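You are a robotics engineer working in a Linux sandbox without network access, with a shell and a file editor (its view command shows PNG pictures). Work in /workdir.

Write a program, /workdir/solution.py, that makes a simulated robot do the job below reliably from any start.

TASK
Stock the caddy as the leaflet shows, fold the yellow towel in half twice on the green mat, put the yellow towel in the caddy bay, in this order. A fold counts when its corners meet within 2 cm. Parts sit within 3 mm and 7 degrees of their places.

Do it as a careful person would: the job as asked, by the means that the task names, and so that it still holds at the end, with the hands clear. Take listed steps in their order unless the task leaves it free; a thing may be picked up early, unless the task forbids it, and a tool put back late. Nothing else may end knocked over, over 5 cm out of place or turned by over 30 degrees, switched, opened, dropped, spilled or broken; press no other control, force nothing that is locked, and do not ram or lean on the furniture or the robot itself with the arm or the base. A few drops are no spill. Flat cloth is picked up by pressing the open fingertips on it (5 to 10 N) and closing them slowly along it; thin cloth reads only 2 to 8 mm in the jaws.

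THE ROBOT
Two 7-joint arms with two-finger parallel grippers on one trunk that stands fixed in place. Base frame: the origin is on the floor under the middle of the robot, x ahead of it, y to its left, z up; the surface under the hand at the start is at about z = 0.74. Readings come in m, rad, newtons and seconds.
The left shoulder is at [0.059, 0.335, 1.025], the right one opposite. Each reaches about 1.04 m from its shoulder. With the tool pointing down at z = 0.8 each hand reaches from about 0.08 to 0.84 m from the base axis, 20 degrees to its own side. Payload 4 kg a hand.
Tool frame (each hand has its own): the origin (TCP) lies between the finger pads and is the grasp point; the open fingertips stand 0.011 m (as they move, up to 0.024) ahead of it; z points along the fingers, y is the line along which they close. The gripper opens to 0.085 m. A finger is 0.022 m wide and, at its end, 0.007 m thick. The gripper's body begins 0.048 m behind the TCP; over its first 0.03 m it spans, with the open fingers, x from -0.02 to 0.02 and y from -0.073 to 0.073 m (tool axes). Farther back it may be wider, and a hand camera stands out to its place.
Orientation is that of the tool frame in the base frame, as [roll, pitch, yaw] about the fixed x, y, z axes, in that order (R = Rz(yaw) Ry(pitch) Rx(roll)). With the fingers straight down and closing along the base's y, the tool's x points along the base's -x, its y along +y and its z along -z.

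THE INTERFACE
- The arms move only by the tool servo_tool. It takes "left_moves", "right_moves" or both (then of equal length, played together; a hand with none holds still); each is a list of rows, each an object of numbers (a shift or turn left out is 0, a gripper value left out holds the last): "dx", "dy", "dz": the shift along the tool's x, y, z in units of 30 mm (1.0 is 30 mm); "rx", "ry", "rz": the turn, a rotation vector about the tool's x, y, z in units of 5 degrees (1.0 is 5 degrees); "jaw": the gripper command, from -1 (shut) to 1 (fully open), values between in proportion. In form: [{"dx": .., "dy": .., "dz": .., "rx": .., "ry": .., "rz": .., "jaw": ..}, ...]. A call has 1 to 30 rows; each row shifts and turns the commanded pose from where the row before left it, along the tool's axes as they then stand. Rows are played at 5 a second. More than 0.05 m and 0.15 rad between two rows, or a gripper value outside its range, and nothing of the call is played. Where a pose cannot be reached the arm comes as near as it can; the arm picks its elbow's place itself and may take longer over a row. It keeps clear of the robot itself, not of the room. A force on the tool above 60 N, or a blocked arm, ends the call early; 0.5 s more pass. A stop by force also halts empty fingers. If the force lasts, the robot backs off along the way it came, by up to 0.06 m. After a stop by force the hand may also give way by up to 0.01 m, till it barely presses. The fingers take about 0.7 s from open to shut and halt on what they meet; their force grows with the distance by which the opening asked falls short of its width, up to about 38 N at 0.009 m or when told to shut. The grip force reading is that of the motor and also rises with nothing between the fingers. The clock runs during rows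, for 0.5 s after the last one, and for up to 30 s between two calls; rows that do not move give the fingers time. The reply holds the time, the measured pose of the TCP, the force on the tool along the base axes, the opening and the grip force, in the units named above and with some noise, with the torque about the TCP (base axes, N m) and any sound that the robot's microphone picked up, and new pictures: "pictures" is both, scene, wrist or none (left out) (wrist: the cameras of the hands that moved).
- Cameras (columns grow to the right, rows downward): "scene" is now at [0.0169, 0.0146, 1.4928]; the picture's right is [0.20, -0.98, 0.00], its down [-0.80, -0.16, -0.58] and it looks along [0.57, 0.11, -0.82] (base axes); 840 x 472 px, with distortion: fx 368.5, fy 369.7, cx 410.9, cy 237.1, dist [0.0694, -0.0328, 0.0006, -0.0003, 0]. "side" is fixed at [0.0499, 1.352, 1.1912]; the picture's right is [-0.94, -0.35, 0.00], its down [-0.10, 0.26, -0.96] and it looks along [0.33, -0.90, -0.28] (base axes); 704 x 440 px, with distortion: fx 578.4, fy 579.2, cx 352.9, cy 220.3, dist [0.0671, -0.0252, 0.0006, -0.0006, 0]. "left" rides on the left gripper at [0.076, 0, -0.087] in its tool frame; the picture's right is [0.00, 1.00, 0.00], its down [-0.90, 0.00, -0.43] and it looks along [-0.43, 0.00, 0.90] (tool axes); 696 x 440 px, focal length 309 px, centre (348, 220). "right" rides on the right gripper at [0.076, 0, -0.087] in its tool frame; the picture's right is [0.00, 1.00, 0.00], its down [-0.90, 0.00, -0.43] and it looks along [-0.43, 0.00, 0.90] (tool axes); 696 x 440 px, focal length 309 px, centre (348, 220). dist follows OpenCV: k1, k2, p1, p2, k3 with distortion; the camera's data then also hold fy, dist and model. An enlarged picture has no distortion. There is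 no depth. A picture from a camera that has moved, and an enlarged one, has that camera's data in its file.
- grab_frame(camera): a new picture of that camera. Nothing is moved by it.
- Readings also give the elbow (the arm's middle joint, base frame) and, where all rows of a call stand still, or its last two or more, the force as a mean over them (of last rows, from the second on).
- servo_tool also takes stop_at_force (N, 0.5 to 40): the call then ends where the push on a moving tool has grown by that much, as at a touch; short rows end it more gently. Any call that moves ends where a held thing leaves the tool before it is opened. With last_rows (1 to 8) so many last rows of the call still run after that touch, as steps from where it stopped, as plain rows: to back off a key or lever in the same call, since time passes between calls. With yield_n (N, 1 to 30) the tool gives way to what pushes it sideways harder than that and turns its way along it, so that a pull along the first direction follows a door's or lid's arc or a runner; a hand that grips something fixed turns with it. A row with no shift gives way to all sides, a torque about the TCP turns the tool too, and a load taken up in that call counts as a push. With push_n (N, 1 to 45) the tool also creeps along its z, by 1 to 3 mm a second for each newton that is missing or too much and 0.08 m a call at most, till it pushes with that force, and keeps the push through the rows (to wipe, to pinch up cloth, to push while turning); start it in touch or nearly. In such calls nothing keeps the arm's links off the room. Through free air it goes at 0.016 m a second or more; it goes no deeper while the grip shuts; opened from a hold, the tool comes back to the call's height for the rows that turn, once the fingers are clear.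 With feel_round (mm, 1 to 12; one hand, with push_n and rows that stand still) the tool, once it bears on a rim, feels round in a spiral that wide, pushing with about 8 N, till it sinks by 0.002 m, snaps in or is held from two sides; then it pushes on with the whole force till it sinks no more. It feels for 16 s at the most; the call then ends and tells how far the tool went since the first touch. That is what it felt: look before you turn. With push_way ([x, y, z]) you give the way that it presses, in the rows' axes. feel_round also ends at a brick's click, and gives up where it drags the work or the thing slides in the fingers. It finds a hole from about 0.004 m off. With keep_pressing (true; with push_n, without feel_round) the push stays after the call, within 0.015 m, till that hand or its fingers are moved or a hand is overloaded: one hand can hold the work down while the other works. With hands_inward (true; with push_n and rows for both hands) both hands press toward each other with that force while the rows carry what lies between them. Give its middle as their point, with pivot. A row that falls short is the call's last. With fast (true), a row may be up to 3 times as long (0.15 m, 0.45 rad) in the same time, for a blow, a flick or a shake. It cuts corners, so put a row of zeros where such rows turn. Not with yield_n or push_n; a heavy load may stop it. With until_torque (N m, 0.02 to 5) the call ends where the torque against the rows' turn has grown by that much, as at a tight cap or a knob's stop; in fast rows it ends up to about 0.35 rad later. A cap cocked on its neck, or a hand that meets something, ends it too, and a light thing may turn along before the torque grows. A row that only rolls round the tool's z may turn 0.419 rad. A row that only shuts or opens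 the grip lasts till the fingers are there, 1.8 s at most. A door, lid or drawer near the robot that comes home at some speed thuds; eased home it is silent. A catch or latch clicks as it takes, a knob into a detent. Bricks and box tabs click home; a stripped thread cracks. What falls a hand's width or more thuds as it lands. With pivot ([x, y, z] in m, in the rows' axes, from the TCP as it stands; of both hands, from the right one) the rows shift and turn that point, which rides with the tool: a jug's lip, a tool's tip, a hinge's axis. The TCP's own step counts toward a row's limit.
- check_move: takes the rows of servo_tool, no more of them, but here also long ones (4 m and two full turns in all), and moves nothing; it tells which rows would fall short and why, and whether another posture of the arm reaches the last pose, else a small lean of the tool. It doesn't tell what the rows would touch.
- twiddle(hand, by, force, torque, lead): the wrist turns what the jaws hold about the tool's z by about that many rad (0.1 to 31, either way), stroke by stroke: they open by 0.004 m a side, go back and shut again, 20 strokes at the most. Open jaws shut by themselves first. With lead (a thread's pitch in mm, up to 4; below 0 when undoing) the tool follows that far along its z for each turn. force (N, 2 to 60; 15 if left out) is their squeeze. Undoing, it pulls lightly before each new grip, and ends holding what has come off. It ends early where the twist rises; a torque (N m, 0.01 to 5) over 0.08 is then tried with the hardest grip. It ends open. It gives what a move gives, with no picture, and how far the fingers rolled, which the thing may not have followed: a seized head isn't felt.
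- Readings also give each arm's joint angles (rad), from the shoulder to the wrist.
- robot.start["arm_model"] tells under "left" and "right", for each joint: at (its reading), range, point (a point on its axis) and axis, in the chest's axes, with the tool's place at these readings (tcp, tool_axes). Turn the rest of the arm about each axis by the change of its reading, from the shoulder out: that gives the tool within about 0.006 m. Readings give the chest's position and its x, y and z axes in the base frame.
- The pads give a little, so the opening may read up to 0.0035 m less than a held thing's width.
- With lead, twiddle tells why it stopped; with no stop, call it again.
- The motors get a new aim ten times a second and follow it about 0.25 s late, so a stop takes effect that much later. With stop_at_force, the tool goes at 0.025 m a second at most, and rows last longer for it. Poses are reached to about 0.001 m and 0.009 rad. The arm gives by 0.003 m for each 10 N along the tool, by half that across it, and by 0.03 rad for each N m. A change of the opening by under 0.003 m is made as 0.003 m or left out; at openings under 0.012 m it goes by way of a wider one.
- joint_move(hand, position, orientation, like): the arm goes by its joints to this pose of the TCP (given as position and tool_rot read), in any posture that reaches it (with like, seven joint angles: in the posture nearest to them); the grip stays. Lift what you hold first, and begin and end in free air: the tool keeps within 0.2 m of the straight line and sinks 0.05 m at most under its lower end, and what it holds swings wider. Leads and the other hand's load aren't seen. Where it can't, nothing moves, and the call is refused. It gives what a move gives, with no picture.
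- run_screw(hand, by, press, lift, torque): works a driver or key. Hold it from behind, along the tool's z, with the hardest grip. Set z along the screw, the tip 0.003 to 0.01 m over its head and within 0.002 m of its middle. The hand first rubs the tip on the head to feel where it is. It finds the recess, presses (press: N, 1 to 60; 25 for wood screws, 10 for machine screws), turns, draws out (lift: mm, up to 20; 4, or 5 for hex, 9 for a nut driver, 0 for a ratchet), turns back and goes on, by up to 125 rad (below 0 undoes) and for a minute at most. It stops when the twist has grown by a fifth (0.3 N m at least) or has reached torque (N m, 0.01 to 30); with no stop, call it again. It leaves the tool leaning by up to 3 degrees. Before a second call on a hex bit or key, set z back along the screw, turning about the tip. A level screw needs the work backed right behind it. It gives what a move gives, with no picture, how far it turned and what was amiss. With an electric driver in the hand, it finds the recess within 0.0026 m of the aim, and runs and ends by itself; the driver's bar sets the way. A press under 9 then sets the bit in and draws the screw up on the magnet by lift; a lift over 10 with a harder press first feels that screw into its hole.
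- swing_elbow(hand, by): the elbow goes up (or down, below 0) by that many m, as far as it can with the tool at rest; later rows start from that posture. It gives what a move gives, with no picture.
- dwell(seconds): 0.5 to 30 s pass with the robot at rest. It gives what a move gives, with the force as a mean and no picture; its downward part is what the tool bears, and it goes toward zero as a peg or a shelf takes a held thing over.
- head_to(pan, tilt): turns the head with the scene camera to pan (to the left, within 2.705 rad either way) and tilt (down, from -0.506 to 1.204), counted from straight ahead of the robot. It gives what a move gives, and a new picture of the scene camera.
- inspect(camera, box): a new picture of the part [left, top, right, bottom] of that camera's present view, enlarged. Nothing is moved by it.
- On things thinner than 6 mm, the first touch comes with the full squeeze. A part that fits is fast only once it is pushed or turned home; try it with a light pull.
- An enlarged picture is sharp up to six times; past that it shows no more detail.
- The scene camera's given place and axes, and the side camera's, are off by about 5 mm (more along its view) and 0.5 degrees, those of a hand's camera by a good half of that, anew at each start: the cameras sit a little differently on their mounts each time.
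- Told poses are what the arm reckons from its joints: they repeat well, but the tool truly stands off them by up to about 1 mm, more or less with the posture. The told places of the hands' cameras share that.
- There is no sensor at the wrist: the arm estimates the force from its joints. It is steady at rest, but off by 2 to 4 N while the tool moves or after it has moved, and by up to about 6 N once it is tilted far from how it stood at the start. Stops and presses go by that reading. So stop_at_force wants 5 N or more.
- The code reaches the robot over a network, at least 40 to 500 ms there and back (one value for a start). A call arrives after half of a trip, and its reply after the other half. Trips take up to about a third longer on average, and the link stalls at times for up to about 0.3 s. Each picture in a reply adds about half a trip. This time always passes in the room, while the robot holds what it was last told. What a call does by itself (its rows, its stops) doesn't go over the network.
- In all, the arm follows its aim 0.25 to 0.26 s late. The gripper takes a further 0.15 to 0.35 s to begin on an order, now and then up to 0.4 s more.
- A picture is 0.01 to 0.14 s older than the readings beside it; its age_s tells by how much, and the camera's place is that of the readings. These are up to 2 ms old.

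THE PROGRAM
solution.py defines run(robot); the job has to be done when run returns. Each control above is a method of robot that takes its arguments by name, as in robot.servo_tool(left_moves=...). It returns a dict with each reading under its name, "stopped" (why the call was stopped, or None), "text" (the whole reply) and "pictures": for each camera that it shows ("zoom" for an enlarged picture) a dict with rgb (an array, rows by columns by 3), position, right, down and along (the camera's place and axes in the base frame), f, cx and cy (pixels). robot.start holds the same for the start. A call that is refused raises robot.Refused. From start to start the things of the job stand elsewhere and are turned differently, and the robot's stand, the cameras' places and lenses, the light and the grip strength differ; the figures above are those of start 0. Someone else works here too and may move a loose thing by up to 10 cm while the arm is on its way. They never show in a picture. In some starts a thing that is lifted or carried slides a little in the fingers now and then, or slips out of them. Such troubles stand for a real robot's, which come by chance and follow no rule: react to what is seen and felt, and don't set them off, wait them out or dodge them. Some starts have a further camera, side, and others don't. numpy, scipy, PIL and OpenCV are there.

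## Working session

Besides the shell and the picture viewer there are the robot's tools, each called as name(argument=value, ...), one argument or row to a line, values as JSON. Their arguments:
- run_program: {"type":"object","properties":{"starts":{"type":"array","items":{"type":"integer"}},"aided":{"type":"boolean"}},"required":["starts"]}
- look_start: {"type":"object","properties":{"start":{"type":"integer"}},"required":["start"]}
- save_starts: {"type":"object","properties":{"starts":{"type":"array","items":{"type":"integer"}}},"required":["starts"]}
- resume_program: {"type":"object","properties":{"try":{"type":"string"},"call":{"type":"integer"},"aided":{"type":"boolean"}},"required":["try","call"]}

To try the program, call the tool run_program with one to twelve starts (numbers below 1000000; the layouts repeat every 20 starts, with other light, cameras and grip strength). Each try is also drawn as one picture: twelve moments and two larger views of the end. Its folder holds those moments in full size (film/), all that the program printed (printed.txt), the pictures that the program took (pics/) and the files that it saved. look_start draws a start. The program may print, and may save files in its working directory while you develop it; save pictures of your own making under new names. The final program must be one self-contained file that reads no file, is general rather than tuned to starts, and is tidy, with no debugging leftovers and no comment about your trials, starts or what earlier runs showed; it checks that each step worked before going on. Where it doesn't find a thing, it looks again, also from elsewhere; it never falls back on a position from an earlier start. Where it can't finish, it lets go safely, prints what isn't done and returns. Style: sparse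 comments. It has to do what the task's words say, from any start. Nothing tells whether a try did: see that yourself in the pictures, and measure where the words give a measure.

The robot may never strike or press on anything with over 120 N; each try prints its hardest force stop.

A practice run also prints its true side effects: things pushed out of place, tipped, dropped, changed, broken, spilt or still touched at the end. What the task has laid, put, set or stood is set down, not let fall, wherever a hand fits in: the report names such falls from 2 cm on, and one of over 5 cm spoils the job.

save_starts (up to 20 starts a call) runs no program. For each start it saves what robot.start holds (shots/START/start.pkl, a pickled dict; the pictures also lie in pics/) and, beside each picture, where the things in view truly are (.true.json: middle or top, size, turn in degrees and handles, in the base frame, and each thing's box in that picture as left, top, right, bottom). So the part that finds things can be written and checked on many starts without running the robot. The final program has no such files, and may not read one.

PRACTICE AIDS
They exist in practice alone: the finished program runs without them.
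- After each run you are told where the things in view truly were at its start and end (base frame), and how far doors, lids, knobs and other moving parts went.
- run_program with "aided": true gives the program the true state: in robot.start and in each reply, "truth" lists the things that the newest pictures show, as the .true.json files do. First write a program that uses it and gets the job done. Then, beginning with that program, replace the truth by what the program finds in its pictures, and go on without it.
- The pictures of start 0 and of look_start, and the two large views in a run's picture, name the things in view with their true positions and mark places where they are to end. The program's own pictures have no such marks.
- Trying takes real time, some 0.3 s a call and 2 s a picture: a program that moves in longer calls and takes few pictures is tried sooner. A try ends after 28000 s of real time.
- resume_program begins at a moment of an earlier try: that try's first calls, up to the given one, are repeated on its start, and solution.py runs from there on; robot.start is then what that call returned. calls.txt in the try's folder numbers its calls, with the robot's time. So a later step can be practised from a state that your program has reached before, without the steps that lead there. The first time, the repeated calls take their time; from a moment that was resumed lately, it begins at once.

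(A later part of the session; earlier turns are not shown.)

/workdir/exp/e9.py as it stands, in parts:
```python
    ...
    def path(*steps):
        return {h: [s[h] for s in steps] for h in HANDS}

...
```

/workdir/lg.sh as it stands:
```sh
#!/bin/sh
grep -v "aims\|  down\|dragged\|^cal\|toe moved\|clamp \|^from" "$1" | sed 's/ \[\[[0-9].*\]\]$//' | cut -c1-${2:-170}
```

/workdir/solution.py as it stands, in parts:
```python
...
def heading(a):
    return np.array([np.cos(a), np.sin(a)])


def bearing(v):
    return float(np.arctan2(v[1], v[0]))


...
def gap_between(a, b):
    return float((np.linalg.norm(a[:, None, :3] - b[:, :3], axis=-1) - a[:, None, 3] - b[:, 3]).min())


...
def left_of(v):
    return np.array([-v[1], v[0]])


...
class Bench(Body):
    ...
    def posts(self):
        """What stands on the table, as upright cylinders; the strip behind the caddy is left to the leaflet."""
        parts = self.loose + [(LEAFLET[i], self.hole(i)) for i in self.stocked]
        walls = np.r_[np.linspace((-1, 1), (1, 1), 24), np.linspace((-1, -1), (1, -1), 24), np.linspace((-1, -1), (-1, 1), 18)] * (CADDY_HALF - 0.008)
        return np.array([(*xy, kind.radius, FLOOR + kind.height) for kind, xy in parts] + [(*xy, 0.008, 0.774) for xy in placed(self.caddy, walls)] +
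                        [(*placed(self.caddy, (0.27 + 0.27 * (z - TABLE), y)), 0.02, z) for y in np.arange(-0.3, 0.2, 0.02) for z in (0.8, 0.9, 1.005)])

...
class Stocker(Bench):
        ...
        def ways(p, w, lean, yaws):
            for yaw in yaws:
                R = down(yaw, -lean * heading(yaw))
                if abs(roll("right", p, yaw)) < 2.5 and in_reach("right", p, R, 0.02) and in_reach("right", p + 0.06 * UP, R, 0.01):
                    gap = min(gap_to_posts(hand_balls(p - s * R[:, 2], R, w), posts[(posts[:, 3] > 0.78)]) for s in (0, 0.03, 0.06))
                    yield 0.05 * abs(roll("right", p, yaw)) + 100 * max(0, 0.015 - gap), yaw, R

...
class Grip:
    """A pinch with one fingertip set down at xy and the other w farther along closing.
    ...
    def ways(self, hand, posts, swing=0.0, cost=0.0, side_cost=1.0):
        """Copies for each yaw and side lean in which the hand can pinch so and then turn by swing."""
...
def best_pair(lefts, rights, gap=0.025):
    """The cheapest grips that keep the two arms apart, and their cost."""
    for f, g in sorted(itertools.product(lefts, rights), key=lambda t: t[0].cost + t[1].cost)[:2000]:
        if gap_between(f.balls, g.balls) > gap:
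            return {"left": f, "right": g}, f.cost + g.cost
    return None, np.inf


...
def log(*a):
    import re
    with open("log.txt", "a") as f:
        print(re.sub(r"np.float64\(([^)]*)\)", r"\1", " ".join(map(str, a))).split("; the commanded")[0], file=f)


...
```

```bash
cd /workdir && cat src/caddy.py src/parts.py src/shop.py; cat exp/r1.py exp/r3.py mk2.sh
```

```text
TABLE, MAT, FLOOR, BLOCK = 0.74, 0.742, 0.744, 0.770
BORE_TOP = BLOCK - 0.003
HOLES = np.array([[127.0, 82.3, 18.4], [127.0, 23.1, 18.4], [127.0, -38.0, 21.4], [127.0, -90.2, 6.9],
                  [65.7, 78.4, 16.4], [65.7, 20.3, 13.8], [65.7, -32.0, 7.3], [65.7, -82.1, 7.3]]) / 1000
BAY, BLOCK_MIDDLE = np.array([-0.056, 0.0]), np.array([0.096, 0.0])
BAY_HALF, CADDY_HALF = np.array([0.098, 0.107]), np.array([0.158, 0.111])


def placed(pose, points):
    """Points of a frame with this x, y and turn."""
    return np.asarray(points, float) @ turn(UP, pose[2])[:2, :2].T + pose[:2]


def local(pose, xy):
    return (xy - pose[:2]) @ turn(UP, pose[2])[:2, :2]


def ring(n):
    return heading(np.arange(n) * 2 * np.pi / n).T


def caddy_guess(view):
    """The caddy's pose from its red bay and dark holes, and how well they match."""
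    plan = Plan((0.55, -0.1), 0.5, 0.004, 0.76)
    rg, gb, light = chroma(view.sample(plan.points), 0.6)
    red = np.clip((rg - gb - 0.2) / 0.3, 0, 1) * (light > 15)
    model = Plan((0, 0), 0.22, plan.step, 0)
    best = (-1.0,)
    for angle in np.radians(np.arange(-40, 41, 4)):
        box = lambda x0, x1, y: model.fill(placed([0, 0, angle], [(x0, -y), (x1, -y), (x1, y), (x0, y)])).astype(np.float32)
        bay, rest = box(-0.152, 0.03, 0.105), box(-0.18, 0.15, 0.135) - box(-0.158, 0.04, 0.111)
        score = cv2.filter2D(red, -1, bay / bay.sum() - rest / rest.sum(), borderType=cv2.BORDER_CONSTANT)
        best = max(best, (float(score.max()), *plan.points.reshape(-1, 3)[score.argmax(), :2], angle))
    return np.array(best[1:]), best[0]


def bore(view, light, centre, radius, reach=0.003):
    """The middle of the dark bore near this place, and the share of its rim that was seen."""
    dirs, steps = ring(48), np.arange(-reach - 0.001, reach + 0.00101, 0.0002)
    xy = centre + dirs[:, None] * (radius + steps)[:, None]
    rise = ndimage.gaussian_filter1d(view.sample(np.dstack([xy, np.full(xy.shape[:2], BORE_TOP)]), light), 2.5, order=1)[:, 5:-5]
    edge, strength = steps[5:-5][rise.argmax(1)], rise.max(1)
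    weight = clear = np.clip(strength / 0.012, 0, 1) ** 2
    design = np.c_[dirs, np.ones(len(dirs))]
    for scale in (0.002, 0.001, 0.0006, 0.0005):
        fit = np.linalg.solve(design.T * weight @ design + np.diag([0.01, 0.01, 1.0]), design.T * weight @ edge)
        weight = clear / (1 + ((edge - design @ fit) / scale) ** 4)
    return centre + fit[:2], float(weight.mean())


def find_holes(view, pose, empty, reach=0.015, sway=0.0):
    """The middles of those empty holes that show clearly, by their numbers."""
    light = np.log(view.rgb[..., :2].astype(np.float32).mean(-1) + 8)
    plan = Plan(placed(pose, BLOCK_MIDDLE), 0.13 + reach, 0.001, BORE_TOP)
    level = cv2.GaussianBlur(view.sample(plan.points, light), (0, 0), 1.2)
    slopes = [np.tanh(s / 0.04) for s in np.gradient(level)]
    model, dirs, best = Plan((0, 0), 0.125, plan.step, 0), ring(60), (-1e9,)
    for angle in pose[2] + np.arange(-sway, sway + 0.001, 0.025):
        kernels = np.zeros((2, model.n, model.n), np.float32)
        for x, y, r in HOLES[empty]:
            cols, rows = np.round(model.cell(placed([0, 0, angle], (x, y) - BLOCK_MIDDLE) + r * dirs)).astype(int).T
            kernels[:, rows, cols] = dirs.T
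        score = sum(cv2.filter2D(s, -1, k) for s, k in zip(slopes, kernels))[130:-130, 130:-130]
        best = max(best, (float(score.max()), *plan.points[130:-130, 130:-130].reshape(-1, 3)[score.argmax(), :2], angle))
    found = {}
    for i in empty:
        centre = placed(np.array(best[1:]), HOLES[i, :2] - BLOCK_MIDDLE)
        for span in (0.004, 0.002):
            centre, seen = bore(view, light, centre, HOLES[i, 2], span)
        if seen > 0.6:
            found[i] = centre
    return found


def fitted(pose, found):
    """The caddy's pose through the holes that were found; with few of them it keeps its turn."""
    holes, seen = HOLES[list(found), :2], np.array(list(found.values()))
    misfit = lambda q: np.r_[(placed(q, holes) - seen).ravel(), 0.012 * (q[2] - pose[2])]
    return least_squares(misfit, pose, loss="soft_l1", f_scale=0.001).x


def mount_error(views, pose):
    """How a hand's camera really sits, as a shift and a turn in its own axes, from several views of the holes."""
    seen = []
    for view in views:
        found = find_holes(view, pose, range(len(HOLES)), 0.025, 0.08)
        if len(found) >= 4:
            seen.append((view, list(found), view.project([at(xy, BORE_TOP) for xy in found.values()])))
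    if len(seen) < 3:
        return None

    def misfit(q):
        parts = [(v.corrected(q[:6]).project(np.c_[placed(q[6:], HOLES[i, :2]), np.full(len(i), BORE_TOP)]) - px).ravel() for v, i, px in seen]
        return np.concatenate(parts + [1.5 * q[:6] / [0.002, 0.002, 0.004, 0.003, 0.003, 0.003]])

    q = least_squares(misfit, np.r_[np.zeros(6), pose], x_scale=0.001, loss="soft_l1", f_scale=1.5).x
    return q[:6], q[6:]


# Colours as log(R/G), log(G/B) and log brightness, each less that of the table's wood, and the spread of the brightness.
BLACK, WHITE, CHROME, STEEL = (-0.14, -0.33, -0.75, 0.35), (-0.19, -0.35, 0.25, 0.3), (0.04, -0.08, -0.45, 0.35), (-0.12, -0.28, 0.1, 0.6)
BLUE, NAVY, YELLOW, RED = (-0.62, -0.9, -0.5, 0.4), (-0.15, -0.55, -0.6, 0.4), (0.02, 1.05, -0.05, 0.4), (0.7, 0.25, -0.75, 0.4)
GREEN, LABEL, HOLLOW = (-0.8, 0.15, -0.42, 0.4), (-0.25, -0.08, -0.2, 0.4), (0.0, -0.1, -1.4, 0.35)


class Kind:
    """A round part: the height of its foot and of the grip, and its profile from the foot up as height, radius (mm) and colour."""

    def __init__(self, name, foot, grip, *profile):
        self.name, self.foot, self.grip = name, foot, grip
        self.z, self.r = (np.array([p[k] for p in profile]) / 1000 for k in (0, 1))
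        self.colours = [p[2] for p in profile[1:]]
        self.height, self.radius = self.z.max(), self.r.max()
        self.held = 2 * self.radius_at(grip - 0.003)
        self.freed = max(self.held, 2 * self.r[self.z > grip].max()) + 0.01

    def radius_at(self, z):
        return np.interp(z, self.z, self.r, left=0, right=0)

    def shows(self, points, slope):
        """Which of its points are not hidden by the part itself, seen from x at this slope."""
        s = np.arange(0.001, 0.14, 0.002)
        ray = points[:, None] + s[:, None] * [np.cos(slope), 0, np.sin(slope)]
        return (np.hypot(ray[..., 0], ray[..., 1]) > self.radius_at(ray[..., 2]) - 0.0003).all(1)

    @functools.cache
    def looks(self, slope):
        """Points of the skin with their colours, and of the edges with their normals, as seen from x at this slope."""
        skin, edges = [], []
        for z0, z1, r0, r1, colour in zip(self.z, self.z[1:], self.r, self.r[1:], self.colours):
            if colour:
                for d in ring(8):
                    facing = unit([d[0] * (z1 - z0), d[1] * (z1 - z0), r0 - r1]) @ [np.cos(slope), 0, np.sin(slope)]
                    skin.append((*d * (r0 + r1) / 2, (z0 + z1) / 2, *colour, facing - 0.15))
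            edges += [(0, s * self.radius_at(z), z, 0, s, 0) for z in np.arange(z0 + 0.003, z1, 0.006 / max(np.cos(slope), 0.1)) for s in (-1, 1)]
            edges += [(*d * r0, z0, *d, 0) for d in ring(6 + 2 * int(r0 / 0.0025))]
        skin, edges = np.array(skin), np.array(edges)
        return skin[self.shows(skin[:, :3], slope) & (skin[:, 7] > 0)], edges[self.shows(edges[:, :3], slope)]


OIL = Kind("oil bottle", TABLE, 0.062, (0, 18), (22, 18, NAVY), (63, 18, NAVY), (70, 18, BLUE), (85, 10, BLUE), (85, 12.7, None), (98, 12.7, BLACK), (98, 0, BLACK))
STABILIZER = Kind("stabilizer bottle", TABLE, 0.072, (0, 21), (25, 21, YELLOW), (75, 21, None), (81, 21, YELLOW), (98, 10, YELLOW), (98, 12.7, None),
                  (112, 12.5, BLACK), (112, 0, BLACK))
JAR = Kind("grease jar", TABLE, 0.056, (0, 16), (16, 16, STEEL), (46, 16, LABEL), (46, 17, None), (57.5, 16.7, GREEN), (58, 0, GREEN))
SOCKET = Kind("plug socket", TABLE, 0.058, (0, 13.5), (59, 13.5, CHROME), (63, 11.3, None), (63, 4.7, STEEL), (63, 1.5, HOLLOW), (63, 0, HOLLOW))
GAUGE = Kind("tire gauge", FLOOR, 0.086, (25, 6), (60, 6, RED), (97, 6, RED), (110, 8, CHROME), (117, 9, CHROME), (127, 5, None), (127, 0, STEEL))
PLUG = Kind("spark plug", FLOOR, 0.072, (28, 11), (40, 11, None), (46, 7, None), (62, 6, WHITE), (77, 6, WHITE), (78, 3, WHITE), (86, 3, None), (86, 0, STEEL))
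LEAFLET = (OIL, OIL, STABILIZER, GAUGE, JAR, SOCKET, PLUG, PLUG)


class PartsView:
    """A hand camera's picture, made ready for matching the parts' looks."""

    def __init__(self, view, wood_at, opening=MAX_OPEN):
        self.view = view
        rg, gb, light = chroma(view.rgb, 0.7)
        colour = np.dstack([rg, gb, np.log(light)])
        rows, cols = np.indices(light.shape)
        self.free = ((rows < 255) | (rows < 390) & (np.abs(cols - 348) < 1200 * opening)).astype(np.float32)
        table = Plan(wood_at, 0.16, 0.005, TABLE).points
        wood = view.sample(table, colour)[view.sample(table, self.free) > 0.9]
        wood = wood[(np.abs(wood[:, :2] - (0.33, 0.42)) < 0.2).all(1)]
        colour -= np.median(wood, 0) if len(wood) > 50 else (0.33, 0.42, 4.8)
        colour[..., :2] *= np.clip((colour[..., 2:] + 1.8) / 0.7, 0, 1)
        self.image = np.dstack([np.maximum(colour, -1.4), self.free])

    def match(self, kind, xy, slack):
        """For a part standing at each xy: how well its colours and its edges show, and how much of it is in view."""
        toward = self.view.pos[:2] - xy
        far = np.linalg.norm(toward, axis=1)
        slopes = np.round(np.arctan2(self.view.pos[2] - kind.foot - 0.8 * kind.height, far), 1)
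        u = (toward + 1e-9) / (far[:, None] + 1e-9)
        out = np.zeros((3, len(xy)))
        for slope in np.unique(slopes[slopes > 0.3]):
            i = np.flatnonzero(slopes == slope)

            def sample(p):
                level = xy[i, None] + u[i, None] * p[:, :1] + u[i, None, ::-1] * [-1, 1] * p[:, 1:2]
                return self.view.sample(np.dstack([level, np.tile(kind.foot + p[:, 2], (len(i), 1))]), self.image)

            skin, edges = kind.looks(slope)
            seen = sample(skin)
            unlike = (((seen[..., :2] - skin[:, 3:5]) / 0.2) ** 2).sum(-1) + ((seen[..., 2] - skin[:, 5]) / skin[:, 6]) ** 2
            inner, outer = (sample(edges[:, :3] + s * slack * edges[:, 3:]) for s in (-1, 1))
            step = np.tanh(np.linalg.norm((inner - outer)[..., :3], axis=-1) / 0.35) * (inner[..., 3] * outer[..., 3] > 0.99)
            weight = seen[..., 3] * skin[:, 7] / skin[:, 7].sum()
            out[:, i] = (weight * np.minimum(unlike, 10)).sum(1), step.mean(1), weight.sum(1)
        return out


def likeness(views, kind, xy, slack):
    unlike, edges, seen = sum(v.match(kind, xy, slack) for v in views)
    return np.exp(-(unlike + 2) / (seen + 0.2) / 2) * edges / (seen + 0.2)


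def pinpoint(views, kind, xy):
    """Where the part near xy stands exactly, and how well it matches."""
    for half, step, slack in ((0.005, 0.001, 0.0015), (0.0015, 0.00025, 0.0008)):
        grid = Plan(xy, half, step, 0).points[..., :2]
        flat = grid.reshape(-1, 2)
        score = sum(v.match(kind, flat, slack)[1] for v in views) if step < 0.001 else likeness(views, kind, flat, slack)
        xy = flat[ndimage.gaussian_filter(score.reshape(grid.shape[:2]), 0.8, mode="nearest").argmax()]
    return xy, float(likeness(views, kind, xy[None], 0.0015)[0])


def find_parts(views, kinds, centre, caddy):
    """The likeliest places of these parts outside the caddy, as pairs of kind and place."""
    plan = Plan(centre, 0.3, 0.0025, 0)
    xy = plan.points.reshape(-1, 3)[:, :2]
    keep = (np.abs(local(caddy, xy)) > CADDY_HALF + 0.005).any(1) & (np.abs(xy[:, 1] - centre[1]) < 0.2)
    peaks = []
    for kind in set(kinds):
        score = np.zeros((plan.n, plan.n))
        score.flat[keep] = likeness(views, kind, xy[keep], 0.002)
        peaks += [(score.flat[i], kind, xy[i]) for i in np.flatnonzero((score == ndimage.maximum_filter(score, 15)) & (score > 0.08))]
    found = []
    for _, kind, xy in sorted(peaks, key=lambda p: -p[0]):
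        if sum(k is kind for k, _ in found) < kinds.count(kind) and all(norm(xy - q) > kind.radius + k.radius - 0.003 for k, q in found):
            found.append((kind, pinpoint(views, kind, xy)[0]))
    return found


class Unfinished(Exception):
    pass


class Bench(Body):
    """The robot at the table: where things stand, and moves that keep clear of them."""

    def __init__(self, robot):
        super().__init__(robot)
        self.mount = {h: np.zeros(6) for h in HANDS}
        self.caddy = None
        self.loose, self.stocked = [], []

    def look(self, hand):
        return View(self.note(self.robot.grab_frame(camera=hand))["pictures"][hand]).corrected(self.mount[hand])

    def hole(self, i):
        return placed(self.caddy, HOLES[i, :2])

    def posts(self):
        """What stands on the table, as upright cylinders; the strip behind the caddy is left to the leaflet."""
        parts = self.loose + [(LEAFLET[i], self.hole(i)) for i in self.stocked]
        walls = np.r_[np.linspace((-1, 1), (1, 1), 24), np.linspace((-1, -1), (1, -1), 24), np.linspace((-1, -1), (-1, 1), 18)] * (CADDY_HALF - 0.008)
        return np.array([(*xy, kind.radius, FLOOR + kind.height) for kind, xy in parts] + [(*xy, 0.008, 0.774) for xy in placed(self.caddy, walls)] +
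                        [(*placed(self.caddy, (0.27 + 0.27 * (z - TABLE), y)), 0.02, z) for y in np.arange(-0.3, 0.2, 0.02) for z in (0.8, 0.9, 1.005)])

    def route(self, hand, p, R, w, load=None):
        """Waypoints up, across and down to a pose, as low as the things on the table allow; load is the radius and the drop of a held part."""
        posts, ends = self.posts(), ((self.pos(hand), self.rot(hand)), (p, R))
        for z in np.arange(min(q[2] for q, _ in ends), 1.2, 0.015):
            tops = [(q, S) if z <= q[2] else (at(q, z), reaching(hand, at(q, z), *yaw_lean(S))) for q, S in ends]
            line = np.linspace(*(unwound(hand, *top) for top in tops), 24)[1:-1]
            balls = np.concatenate([hand_balls(q[:3], down(q[3], q[4:]), max(w, self.width(hand))) for q in line])
            if gap_to_posts(balls, posts) > 0.015 and (not load or gap_to_posts(np.c_[line[:, :2], line[:, 2] - load[1], np.zeros(len(line))], posts + [0, 0, load[0] + 0.01, 0]) > 0.015):
                break
        return [tops[0], (*tops[1], None if load else w), (p, R)]

    def fly(self, hand, p, R, w, speed=0.24):
        self.go({hand: self.route(hand, p, R, w)}, speed)
        return norm(self.pos(hand) - p) < 0.004

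    def park(self, hand):
        p = at(self.caddy[:2] + (-0.05, 0.42), 1.05) if hand == "left" else np.array([0.42, self.caddy[1] - 0.25, 1.05])
        self.fly(hand, p, reaching(hand, p, outward(hand, p) + np.pi), MAX_OPEN)

    def scene_views(self):
        """Pictures of the table from the head, turned more and more ways."""
        yield View(self.note(self.robot.grab_frame(camera="scene"))["pictures"]["scene"])
        aside = {h: at((0.35, 1.5 * SHOULDER[h][1]), 1.12) for h in HANDS}
        self.go({h: [self.leaning(h, at(self.pos(h), 1.12)), (p, reaching(h, p, outward(h, p) + np.pi))] for h, p in aside.items()})
        for pan in (0.0, -0.5, 0.5):
            yield View(self.note(self.robot.head_to(pan=pan, tilt=0.95))["pictures"]["scene"])

    def find_caddy(self):
        for view in self.scene_views():
            self.caddy, match = caddy_guess(view)
            if match > 0.7:
                return
        raise Unfinished("the caddy was not found")

    def calibrate(self, hand):
        """Looks at the caddy's empty holes from several sides, which places both the caddy and the hand's camera."""
        self.park(HANDS[hand == "left"])
        for attempt in range(3):
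            block, views = at(placed(self.caddy, BLOCK_MIDDLE), BLOCK), []
            for yaw, distance in ((-1.5, 0.13), (0, 0.2), (1.5, 0.13), (-0.7, 0.16), (0.7, 0.16))[:3 + 2 * attempt]:
                self.fly(hand, *eye_pose(hand, block, outward(hand, block) + np.pi + yaw, distance), MAX_OPEN)
                views.append(self.look(hand))
            fit = mount_error(views, self.caddy)
            if fit:
                self.mount[hand], self.caddy = fit
                return
            self.park(hand)
            self.find_caddy()
        raise Unfinished("the caddy's holes were not found")


class Stocker(Bench):
    """Moves the parts into the caddy with the right hand."""

    def parts_view(self):
        return PartsView(self.look("right"), placed(self.caddy, (0.04, -0.23)), self.width("right"))

    def survey_parts(self):
        wanted = [kind for i, kind in enumerate(LEAFLET) if i not in self.stocked]
        views = []
        for y in (-0.235, -0.17, -0.3):
            for x in (0.16, 0.02, -0.13):
                self.fly("right", *eye_pose("right", at(placed(self.caddy, (x, y)), 0.8), np.pi / 2, 0.31, 0.0), MAX_OPEN)
                views.append(self.parts_view())
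            self.loose = find_parts(views, wanted, placed(self.caddy, (0.03, -0.21)), self.caddy)
            if len(self.loose) == len(wanted):
                break
        plugs = [xy for kind, xy in self.loose if kind is PLUG]
        if len(plugs) == 2:
            self.rack_turn = bearing(plugs[0] - plugs[1])

    def plan_grip(self, i, xy):
        """The hand's orientation at the part and at its hole, such that both are in reach and clear of the other things."""
        kind, posts = LEAFLET[i], self.posts()

        def ways(p, w, lean, yaws):
            for yaw in yaws:
                R = down(yaw, -lean * heading(yaw))
                if abs(roll("right", p, yaw)) < 2.5 and in_reach("right", p, R, 0.02) and in_reach("right", p + 0.06 * UP, R, 0.01):
                    gap = min(gap_to_posts(hand_balls(p - s * R[:, 2], R, w), posts[(posts[:, 3] > 0.78)]) for s in (0, 0.03, 0.06))
                    yield 0.05 * abs(roll("right", p, yaw)) + 100 * max(0, 0.015 - gap), yaw, R

        # The leaflet shows the plugs' flats along the caddy's sides.
        twist = self.caddy[2] - self.rack_turn if kind is PLUG else 0.0
        yaws, options = np.radians(np.arange(0, 360, 10)), []
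        for lean in (0, 0.1, -0.1, 0.2, -0.2, 0.3, -0.3, 0.4, -0.4, 0.5, 0.6):
            if options and min(o[0] for o in options) < abs(lean):
                break
            takes = ways(at(xy, kind.foot + kind.grip), kind.freed + 0.008, lean, yaws)
            puts = list(ways(at(self.hole(i), FLOOR + kind.grip), kind.freed, lean, yaws + twist))
            options += [(a[0] + b[0] + abs(lean) + 0.02 * abs(a[1] - b[1]), a[2], b[2]) for a in takes for b in puts
                        if kind is not PLUG or abs(wrap(6 * (b[1] - a[1] - twist))) < 0.1]
        if not options:
            raise Unfinished("the " + kind.name + " is out of reach")
        return min(options, key=lambda o: o[0])[1:]

    def holds_part(self, kind):
        return abs(self.width("right") - kind.held) < 0.004

    def back_off(self, kind):
        p, R = self.pos("right"), self.rot("right")
        self.move("right", w=kind.freed)
        self.move("right", p - max(0.065, kind.height - kind.grip + 0.045) * R[:, 2], speed=0.1)

    def take(self, kind, xy, R):
        above = at(xy, kind.foot + kind.height)
        self.fly("right", *eye_pose("right", above, yaw_lean(R)[0], 0.09, 0.07), 0.07)
        views = [self.parts_view()]
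        xy, match = pinpoint(views, kind, xy)
        log("   top", kind.name, mm(xy), "%.2f" % match)
        w = kind.freed + 0.008
        self.fly("right", at(xy, kind.foot + kind.grip) - 0.075 * R[:, 2], R, max(w, 0.05), speed=0.15)
        views.append(self.parts_view())
        xy, match = pinpoint(views, kind, xy)
        last = likeness(views[1:], kind, xy[None], 0.0015)[0]
        log("   near", (1000 * xy).round(1), "%.2f %.2f" % (match, last))
        if match < 0.07 or last < 0.03:
            return False
        p = at(xy, kind.foot + kind.grip)
        self.go({"right": [(p - 0.06 * R[:, 2], R, w), (None,), (p,)]}, speed=0.1)
        if norm(self.pos("right") - p) < 0.003:
            self.move("right", w=0.0)
        log("   shut", self.width("right"), self.force("right"), mm(self.pos("right") - p))
        if not self.holds_part(kind):
            self.back_off(kind)
            return False
        self.move("right", p + 0.035 * UP, speed=0.08)
        return self.holds_part(kind)

    def sight_hole(self, i):
        """Updates the caddy's pose from the holes that the right hand's camera sees; False if they aren't there."""
        empty = [j for j in range(len(HOLES)) if j not in self.stocked]
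        found = find_holes(self.look("right"), self.caddy, empty, 0.008)
        log("   holes", {j: (1000 * (xy - self.hole(j))).round(1).tolist() for j, xy in found.items()})
        if found:
            self.caddy = fitted(self.caddy, found)
        return bool(found)

    def put(self, i, R):
        kind = LEAFLET[i]
        self.go({"right": self.route("right", at(self.hole(i), BLOCK + 0.018 + kind.grip), R, kind.held, (kind.radius, kind.grip))}, speed=0.15)
        if not self.holds_part(kind):
            return False
        self.sight_hole(i)
        seated = lambda: self.pos("right")[2] - kind.grip < FLOOR + 0.013
        for _ in range(3):
            self.move("right", at(self.hole(i), BLOCK + 0.014 + kind.grip), R, speed=0.05)
            self.move("right", at(self.hole(i), FLOOR - 0.002 + kind.grip), speed=0.025, stop_at_force=7)
            log("   in", mm(self.pos("right") - at(self.hole(i), FLOOR + kind.grip)), self.force("right"), self.width("right"))
            if not self.holds_part(kind):
                return False
            if not seated():
                self.play({"right": [{"jaw": -1}] * 3}, push_n=8, feel_round=5, push_way=(R.T @ -UP).tolist())
                log("   felt", mm(self.pos("right") - at(self.hole(i), FLOOR + kind.grip)))
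            if seated():
                self.back_off(kind)
                return True
            self.move("right", self.pos("right") + 0.015 * UP, speed=0.05)
            self.sight_hole(i)
        raise Unfinished("the " + kind.name + " would not go into its hole")

    def stands_in_hole(self, i):
        """Looks whether the part is in its hole, and takes the caddy's place from it."""
        kind = copy.copy(LEAFLET[i])
        kind.foot = FLOOR
        view = self.parts_view()
        xy, match = pinpoint([view], kind, self.hole(i))
        log("   stands", (1000 * (xy - self.hole(i))).round(1), "%.2f" % match)
        return match > 0.03

    def stock_part(self, i):
        kind = LEAFLET[i]
        for _ in range(5):
            places = [j for j, (k, _) in enumerate(self.loose) if k is kind]
            if places:
                xy = self.loose.pop(places[0])[1]
                take, put = self.plan_grip(i, xy)
                self.loose.append((kind, xy))
                log("==", i, kind.name, self.state["clock"], [np.degrees([yaw_lean(R)[0], norm(yaw_lean(R)[1])]).round().tolist() for R in (take, put)])
                taken = self.take(kind, xy, take)
                if taken:
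                    self.loose.pop()
                if taken and self.put(i, put) and self.stands_in_hole(i):
                    self.stocked.append(i)
                    return
            self.survey_parts()
        raise Unfinished("the " + kind.name + " is not in the caddy")

    def stock(self):
        self.rack_turn = np.pi / 2
        self.survey_parts()
        log("loose", [(k.name[:4], mm(xy)) for k, xy in self.loose])
        for i in range(len(LEAFLET)):
            self.stock_part(i)


def run(robot):
    b = Stocker(robot)
    b.find_caddy()
    for h in HANDS:
        b.calibrate(h)
        log("cal", h, mm(b.caddy), (1000 * b.mount[h]).round(1))
    b.stock()
    b.park("right")
    b.note(robot.grab_frame(camera="scene"))
    report(b)


class Job(Stocker, Folder):
    pass


def run(robot):
    b = Job(robot)
    view = View(robot.start["pictures"]["scene"])
    b.find_caddy()
    guess = b.caddy
    for h in HANDS:
        b.calibrate(h)
    b.mat = find_mat(view)[0] + (b.caddy - guess)[:2]
    log("cal", [b.mount[h].round(5).tolist() for h in HANDS], b.caddy.round(4).tolist(), b.mat.round(4).tolist())
    try:
        b.stock()
        b.park("right")
        b.note(robot.grab_frame(camera="scene"))
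        report(b)
        b.fold()
    except Unfinished as e:
        log("UNFINISHED", e)
    bay = at(placed(b.caddy, BAY), FLOOR)
    b.park("right")
    b.fly("left", *eye_pose("left", bay, outward("left", bay) + np.pi, 0.2, 0.0), MAX_OPEN)
    cv2.imwrite("it99.jpg", b.look("left").sample(Plan(bay, 0.19, 0.001, 0.75).points)[::-1, ::-1, ::-1])
    gaps(b, "end", X, Y)
cd /workdir; ./mk.sh src/base.py src/see.py src/caddy.py src/parts.py src/cloth.py src/shop.py src/towel.py exp/dbg.py "$@"
```

```bash
cd /workdir && ./lg.sh runs/092_start1/log.txt 220 | head -90; cat tmp/fake4.py | head -120
```

```text
=== 0 34.0 folds 0 area 0.26 box [150, 219] short [30, 21, 22, 36] stray 25 0.24
   pinched [0.0048]
=== 1 62.9 folds 0 area 0.27 box [127, 274] short [16, 33, 21, 1] stray 20 0.27
   best 0.103 (array([-1., -0.]), np.False_)
   pinched [0.0028, 0.0028]
      > 85.6 stopped in row 5 (left hand): the force on the tool changed by as much as was asked
   taut 364
=== 2 104.9 folds 0 area 0.65 box [295, 296] short [59, 1, 14, 11] stray 26 0.63
   best 0.214 (array([-1., -0.]), np.False_)
   pinched [0.0024, 0.0104]
      > 125.2 stopped in row 1 (right hand): the force on the tool changed by as much as was asked
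   taut 284
=== 3 145.1 folds 0 area 0.88 box [294, 321] short [7, 9, 9, 17] stray 32 0.84
   best 0.191 (array([-1., -0.]), True)
   pinched [0.0024, 0.002]
=== 4 176.1 folds 0 area 0.95 box [301, 320] short [12, 0, 9, 8] stray 9 0.91
  *  0.95 [301, 320] stray 9 nr0 r15 z33 s0 | fr3 r10 z1 s9 | fl2 r11 z10 s8 | nl1 r17 z3 s12
   lane 36 [-143, 138] [-0.3  0.9] 15 0
   ironed left 0.3 4.5 0.0
   lane 27 [-168, -113] [-0.9 -0.5] 52 0
   ironed left 1.0 4.5 0.0
      > 193.3 stopped in row 3 (left hand): the held thing left the tool
=== 5 198.4 folds 0 area 0.97 box [301, 327] short [3, 2, 8, 8] stray 18 0.95
  *  0.97 [301, 327] stray 18 nr0 r20 z3 s2 | fr3 r11 z1 s8 | fl2 r10 z10 s8 | nl1 r10 z2 s3
   lane 25 [-147, 146] [-0.2  1. ] 13 1
   ironed left 0.9 6.4 0.0
=== 6 210.6 folds 0 area 0.97 box [301, 327] short [4, 3, 8, 7] stray 19 0.95
  *  0.97 [301, 327] stray 19 nr0 r21 z3 s3 | fr3 r10 z1 s8 | fl2 r10 z10 s7 | nl1 r10 z2 s4
   best 0.262 (array([1., 0.]), True)
   pinched [0.0028, 0.0032]
=== 7 245.8 folds 0 area 0.96 box [302, 325] short [9, 10, 13, 4] stray 13 0.92
  *  0.96 [302, 325] stray 13 nr2 r8 z1 s10 | fr3 r28 z12 s13 | fl0 r12 z6 s4 | nl1 r12 z13 s9
   lane 36 [123, -151] [ 0.5 -0.8] 5 0
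   ironed left 2.0 6.1 -0.3
   lane 16 [148, 135] [1. 0.] 0 0
=== 8 259.4 folds 0 area 0.96 box [297, 324] short [10, 11, 8, 6] stray 11 0.92
  *  0.96 [297, 324] stray 11 nr2 r9 z1 s11 | fr3 r20 z18 s8 | fl0 r9 z7 s6 | nl1 r13 z12 s10
   lane 14 [152, 140] [1.  0.2] 0 0
   best 0.345 (array([1., 0.]), True)
   pinched [0.0104, 0.0028]
=== 9 294.3 folds 0 area 1.02 box [302, 327] short [4, 7, 13, 1] stray 11 0.98
  *  1.02 [302, 327] stray 11 nr3 r25 z1 s13 | fr2 r6 z13 s1 | fl1 r4 z6 s4 | nl0 r4 z11 s7
   lane 10 [146, 155] [0.3 0.9] 10 0
   ironed left 1.2 5.5 -0.1
=== 10 307.5 folds 0 area 1.02 box [301, 327] short [4, 6, 13, 1] stray 11 0.98
  *  1.02 [301, 327] stray 11 nr3 r24 z1 s13 | fr2 r4 z13 s1 | fl1 r4 z5 s4 | nl0 r5 z11 s6
   best 0.348 (array([1., 0.]), True)
   pinched [0.0028, 0.0112]
=== 11 340.7 folds 0 area 1.01 box [304, 331] short [0, 6, 7, 3] stray 12 0.96
  *  1.01 [304, 331] stray 12 nr2 r5 z1 s7 | fr3 r15 z20 s3 | fl0 r3 z1 s0 | nl1 r7 z7 s6
   centre left moved [6, 1] edge 298
   centre right moved [6, 0] edge 302
   pinched line [0.0024, 0.0028]
   gaps fold1 [((1, 0), [1, 0, 3]), ((2, 3), [-4, 15, 15])]
=== 12 374.4 folds 1 area 0.52 box [156, 330] short [10, 1, 1, 10] stray 8 0.5
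   gaps now [((2, 3), [13, -8, 15]), ((1, 0), [0, 1, 3])]
   half top [1, -19] tip [-13, 0] tips 13
   half top [-2, -1] tip [-10, -2] tips 2
   verdict 1 true 15
=== 13 377.9 folds 0 area 0.52 box [156, 330] short [9, 1, 1, 10] stray 7 0.5
   best 0.283 (array([-1., -0.]), np.False_)
   pinched [0.0024, 0.0028]
      > 397.9 stopped in row 1 (left hand): the force on the tool changed by as much as was asked
   taut 314
=== 14 419.2 folds 0 area 0.93 box [272, 329] short [0, 1, 9, 4] stray 7 0.89
  *  0.93 [272, 329] stray 7 nr3 r32 z16 s1 | fr2 r15 z11 s9 | fl1 r8 z7 s4 | nl0 r27 z3 s0
   lane 29 [-138, -156] [-1.  -0.2] 52 0
   ironed left 1.0 4.1 0.0
   lane 31 [-135, 155] [-1.   0.2] 26 0
   ironed left 1.1 4.1 0.0
=== 15 446.9 folds 0 area 1.03 box [300, 329] short [1, 15, 8, 5] stray 11 0.99
  *  1.03 [300, 329] stray 11 nr3 r30 z1 s15 | fr2 r15 z11 s8 | fl1 r7 z7 s5 | nl0 r5 z6 s1
   lane 17 [-144, -148] [-0.6 -0.8] 39 1
   ironed left -0.3 4.7 0.0
=== 16 459.8 folds 0 area 0.98 box [301, 325] short [7, 3, 34, 7] stray 22 0.95
  *  0.98 [301, 325] stray 22 nr3 r52 z9 s34 | fr2 r12 z11 s7 | fl1 r8 z7 s7 | nl0 r11 z6 s3
   lane 10 [-150, 145] [-0.8  0.6] 29 0
   lane 22 [140, -147] [ 0.6 -0.8] 0 0
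   best 0.294 (array([1., 0.]), True)
      > 468.5 stopped in row 9 (right hand): the held thing left the tool
   pinched [0.0024, 0.0024]
=== 17 496.8 folds 0 area 1.01 box [297, 330] short [4, 7, 20, 2] stray 13 0.97
  *  1.01 [297, 330] stray 13 nr3 r26 z19 s20 | fr0 r5 z1 s2 | fl1 r3 z3 s4 | nl2 r3 z1 s7
import sys,os,time; sys.path.insert(0,'/workdir/tmp')
from fake import *
import solution as S
os.makedirs('/workdir/tmp/f',exist_ok=True); os.chdir('/workdir/tmp/f')

def pic(b,hand,poly,box=(0,0,696,440)):
    k=696/(box[2]-box[0])
    R=b.rot(hand); p=b.pos(hand)
    j=dict(position=p+R@[.076,0,-.087],right=R@[0,1,0],down=R@[-.9,0,-.43],along=R@[-.43,0,.9],f=309*k,cx=(348-box[0])*k,cy=(220-box[1])*k,rgb=np.zeros((440,696,3),np.uint8))
    j['rgb'][:]=(70,80,65); v=S.View(j)
    cv2.fillPoly(v.rgb,[np.round(v.project([S.at(q,.744) for q in poly])).astype(np.int32)],(200,150,50)); v.rgb+=np.random.randint(0,6,v.rgb.shape,dtype=np.uint8); return j
def rect(x0,x1,y0,y1): return np.array([(x0,y0),(x1,y0),(x1,y1),(x0,y1)])
for k in map(int,sys.argv[1:]):
    r=Fake(k,[]); b=S.Folder(r); c=np.array(S.thing(b,'tractor caddy')['centre']); b.caddy=np.r_[c[:2],0]; m=b.mat=c[:2]+[.025,.345]
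    b.stocked=list(range(8))
    e=np.array([max(m[0]-.125,.42),m[1]-.042]); o=S.heading(.75*S.bearing(e-(.06,0))); half=rect(-.015,.155,-.15,.15)@np.array([o,S.left_of(o)])+e
    quarter=rect(-.015,.155,-.15,.005)+(e[0],m[1])
    flat=rect(-.15,.15,-.163,.163)+m
    ear=np.array([(-.15,-.163),(.12,-.163),(.15,-.133),(.15,.163),(-.15,.163)])+m
    seq=[rect(-.07,.07,-.1,.1)+m,np.array([(-.15,-.15),(.15,-.15),(.15,.15)])+m,ear,ear,flat,half,rect(-.015,.185,-.15,.045)+(e[0],m[1]),flat,half,quarter,rect(-.085,.085,-.08,.08)+(c[0]-.056,c[1])]
    good=[0,0,0,0,0,0,0,1,0,0,1,1]
    st=dict(i=-1)
    old=b.survey_towel
    def survey():
        st['i']+=1; return old()
    b.survey_towel=survey
    r.grab_frame=lambda camera: dict(r.s,pictures={camera:pic(b,camera if camera!='scene' else 'left',seq[st['i']])})
    r.inspect=lambda camera,box: dict(r.s,pictures={'zoom':pic(b,camera,seq[st['i']],box)})
    S.LIMIT=9999
    S.bare=lambda *a:0.0
    ob=b.look_in_bay
    def bay():
        st['i']+=1; return ob()
    b.look_in_bay=bay
    os_=r.servo_tool
    def servo(**kw):
        if 'stop_at_force' in kw: kw={h:v[:1] for h,v in kw.items() if 'moves' in h}; kw={h:[dict(x,**{a:x[a]*.1 for a in('dx','dy','dz','rx','ry','rz')}) for x in v] for h,v in kw.items()}
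        n=max(len(v) for h,v in kw.items() if 'moves' in h)
        for i in range(n):
            out=os_(**{h:v[i:i+1] for h,v in kw.items() if 'moves' in h}); r.s['clock']=min(r.s['clock'],500); b.state.update(out)
            B={h:S.hand_balls(b.pos(h),b.rot(h),b.width(h)) for h in S.HANDS}
            g=min(S.gap_to_posts(B[h][4:],b.posts()) for h in B); gb=S.gap_between(*[np.r_[B[h],S.arm_balls(h,b.pos(h),b.rot(h))] for h in B])
            rr=max(abs(S.roll(h,b.pos(h),S.yaw_lean(b.rot(h))[0])) for h in B)
            if g<.004 or gb<.005 or rr>2.8: print('   ',st['i'],'gap',round(g,3),round(gb,3),'roll',round(rr,2),S.mm(b.pos('left')),S.mm(b.pos('right')))
        if b.jaw['left']<-.99 or True: r.s['left_gripper_width']=max(r.s['left_gripper_width'],.0035); out['left_gripper_width']=r.s['left_gripper_width']
        return out
    r.servo_tool=servo; t=time.time(); print(k,m)
    b.fold(); print('  done',st['i'],'%.0fs'%(time.time()-t))
```

```bash
cd /workdir && ./mk2.sh exp/r4.py && cat > tmp/g2.py <<'E'
import sys; sys.path.insert(0,'/workdir')
import numpy as np, solution as S
from solution import *
cads=[(0.425,-0.06),(0.475,-0.21),(0.475,-0.11),(0.475,-0.01),(0.525,-0.16),(0.525,-0.06),(0.575,-0.11),(0.575,-0.01),(0.625,-0.11)]
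class B(S.Folder):
    def __init__(s): s.loose=[]; s.stocked=list(range(8))
for c in cads:
    b=B(); b.caddy=np.r_[c,0]; m=b.mat=np.array(c)+[.025,.345]; posts=b.posts()
    e=np.array([max(m[0]-.125,.42),m[1]-.042]); out=heading(.75*bearing(e-(.06,0))); along=left_of(out)
    for W in (0.150,0.156,0.168):
        near=e-0.012*out; far=near+W*out
        res=[]
        for hold,w in ((0.068,0.05),(0.058,0.045),(0.05,0.04)):
            across=lambda xy: Grip(xy-0.022*along,along,0.044)
            lefts=[g for g in across(far+0.004*out).ways("left",posts) if g.side*heading(g.yaw)@out>0.04]
            rights=Grip(near+hold*out,-out,w).ways("right",posts)
            grips,_=best_pair(lefts,rights,0.03)
            bestgap=max((gap_between(f.balls,g.balls) for f in lefts for g in rights),default=-1)
            r=grips and best_pair([grips["left"]],across(near+0.016*out).ways("right",posts),0.03)[0]
            res.append("%s %s bg%d"%(grips and [(round(g.yaw,1),float(g.side)) for g in grips.values()], r and float(r["right"].side), 1000*bestgap))
        print(c,W,len(lefts),len(rights),' | '.join(res).replace('np.float64',''))
E
python3 tmp/g2.py
```

```text
(0.425, -0.06) 0.15 16 18 None None bg24 | [((3.6), -0.05), ((-1.1), -0.8)] -0.3 bg32 | [((3.6), -0.05), ((-1.1), -0.6)] -0.3 bg39
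(0.425, -0.06) 0.156 16 18 [((3.6), -0.05), ((-1.1), -0.8)] -0.3 bg30 | [((3.6), -0.05), ((-1.1), -0.6)] -0.3 bg38 | [((3.6), -0.05), ((-1.1), -0.45)] -0.3 bg44
(0.425, -0.06) 0.168 16 18 [((3.6), -0.05), ((-4.3), 0.45)] -0.2 bg41 | [((3.6), -0.05), ((-1.1), -0.45)] -0.2 bg49 | [((3.6), -0.05), ((-1.1), -0.45)] -0.2 bg56
(0.475, -0.21) 0.15 16 32 None None bg24 | [((3.3), -0.05), ((-1.4), -0.8)] -0.3 bg32 | [((3.3), -0.05), ((-1.4), -0.6)] -0.3 bg39
(0.475, -0.21) 0.156 16 32 [((3.3), -0.05), ((-1.4), -0.8)] -0.3 bg30 | [((3.3), -0.05), ((-1.4), -0.6)] -0.3 bg38 | [((3.3), -0.05), ((-1.4), -0.45)] -0.3 bg44
(0.475, -0.21) 0.168 16 32 [((3.3), -0.05), ((-4.5), 0.45)] -0.2 bg41 | [((3.3), -0.05), ((-1.4), -0.45)] -0.2 bg49 | [((3.3), -0.05), ((-1.4), -0.45)] -0.2 bg56
(0.475, -0.11) 0.15 16 26 None None bg24 | [((3.5), -0.05), ((-1.2), -0.8)] -0.3 bg32 | [((3.5), -0.05), ((-1.2), -0.6)] -0.3 bg39
(0.475, -0.11) 0.156 16 26 [((3.5), -0.05), ((-1.2), -0.8)] -0.3 bg30 | [((3.5), -0.05), ((-1.2), -0.6)] -0.3 bg38 | [((3.5), -0.05), ((-1.2), -0.45)] -0.3 bg44
(0.475, -0.11) 0.168 16 26 [((3.5), -0.05), ((-4.3), 0.45)] -0.2 bg41 | [((3.5), -0.05), ((-1.2), -0.45)] -0.2 bg49 | [((3.5), -0.05), ((-1.2), -0.45)] -0.2 bg56
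(0.475, -0.01) 0.15 16 8 None None bg24 | [((3.7), -0.05), ((-1.1), -0.8)] -0.3 bg32 | [((3.7), -0.05), ((-1.1), -0.6)] -0.3 bg39
(0.475, -0.01) 0.156 16 8 [((3.7), -0.05), ((-1.1), -0.8)] -0.3 bg30 | [((3.7), -0.05), ((-1.1), -0.6)] -0.3 bg38 | [((3.7), -0.05), ((-1.1), -0.45)] -0.3 bg44
(0.475, -0.01) 0.168 16 8 [((3.7), -0.05), ((-4.2), 0.45)] -0.2 bg41 | [((3.7), -0.05), ((-1.1), -0.45)] -0.2 bg49 | [((3.7), -0.05), ((-1.1), -0.45)] -0.2 bg56
(0.525, -0.16) 0.15 16 28 None None bg24 | [((3.4), -0.05), ((-1.3), -0.8)] -0.3 bg32 | [((3.4), -0.05), ((-1.3), -0.6)] -0.3 bg39
(0.525, -0.16) 0.156 16 28 [((3.4), -0.05), ((-1.3), -0.8)] -0.3 bg30 | [((3.4), -0.05), ((-1.3), -0.6)] -0.3 bg38 | [((3.4), -0.05), ((-1.3), -0.45)] -0.3 bg44
(0.525, -0.16) 0.168 16 28 [((3.4), -0.05), ((-4.4), 0.45)] -0.2 bg41 | [((3.4), -0.05), ((-1.3), -0.45)] -0.2 bg49 | [((3.4), -0.05), ((-1.3), -0.45)] -0.2 bg56
(0.525, -0.06) 0.15 16 18 None None bg24 | [((3.6), -0.05), ((-1.1), -0.8)] -0.3 bg32 | [((3.6), -0.05), ((-1.1), -0.6)] -0.3 bg39
(0.525, -0.06) 0.156 16 18 [((3.6), -0.05), ((-1.1), -0.8)] -0.3 bg30 | [((3.6), -0.05), ((-1.1), -0.6)] -0.3 bg38 | [((3.6), -0.05), ((-1.1), -0.45)] -0.3 bg44
(0.525, -0.06) 0.168 16 18 [((3.6), -0.05), ((-4.3), 0.45)] -0.2 bg41 | [((3.6), -0.05), ((-1.1), -0.45)] -0.2 bg49 | [((3.6), -0.05), ((-1.1), -0.45)] -0.2 bg56
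(0.575, -0.11) 0.15 16 20 None None bg24 | [((3.5), -0.05), ((-1.2), -0.8)] -0.3 bg32 | [((3.5), -0.05), ((-1.2), -0.6)] -0.3 bg39
(0.575, -0.11) 0.156 16 20 [((3.5), -0.05), ((-1.2), -0.8)] -0.3 bg30 | [((3.5), -0.05), ((-1.2), -0.6)] -0.3 bg38 | [((3.5), -0.05), ((-1.2), -0.45)] -0.3 bg44
(0.575, -0.11) 0.168 16 20 [((3.5), -0.05), ((-4.4), 0.45)] -0.3 bg41 | [((3.5), -0.05), ((-1.2), -0.45)] -0.3 bg49 | [((3.5), -0.05), ((-1.2), -0.45)] -0.3 bg56
(0.575, -0.01) 0.15 16 4 None None bg24 | [((3.6), -0.05), ((-1.1), -0.8)] -0.3 bg32 | [((3.6), -0.05), ((-1.1), -0.6)] -0.3 bg39
(0.575, -0.01) 0.156 16 4 [((3.6), -0.05), ((-1.1), -0.8)] -0.3 bg30 | [((3.6), -0.05), ((-1.1), -0.6)] -0.3 bg38 | [((3.6), -0.05), ((-1.1), -0.6)] -0.3 bg44
(0.575, -0.01) 0.168 16 4 [((3.6), -0.05), ((-1.1), -0.6)] -0.3 bg41 | [((3.6), -0.05), ((-1.1), -0.6)] -0.3 bg49 | [((3.6), -0.05), ((-1.1), -0.6)] -0.3 bg56
(0.625, -0.11) 0.15 16 14 None None bg24 | [((3.4), -0.05), ((-1.3), -0.8)] -0.45 bg32 | [((3.4), -0.05), ((-1.3), -0.6)] -0.45 bg39
(0.625, -0.11) 0.156 16 14 [((3.4), -0.05), ((-1.3), -0.8)] -0.45 bg30 | [((3.4), -0.05), ((-1.3), -0.6)] -0.45 bg38 | [((3.4), -0.05), ((-1.3), -0.45)] -0.45 bg44
(0.625, -0.11) 0.168 16 14 [((3.4), -0.05), ((-4.4), 0.45)] -0.3 bg41 | [((3.4), -0.05), ((-1.3), -0.45)] -0.3 bg49 | [((3.4), -0.05), ((-1.3), -0.45)] -0.3 bg56
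```

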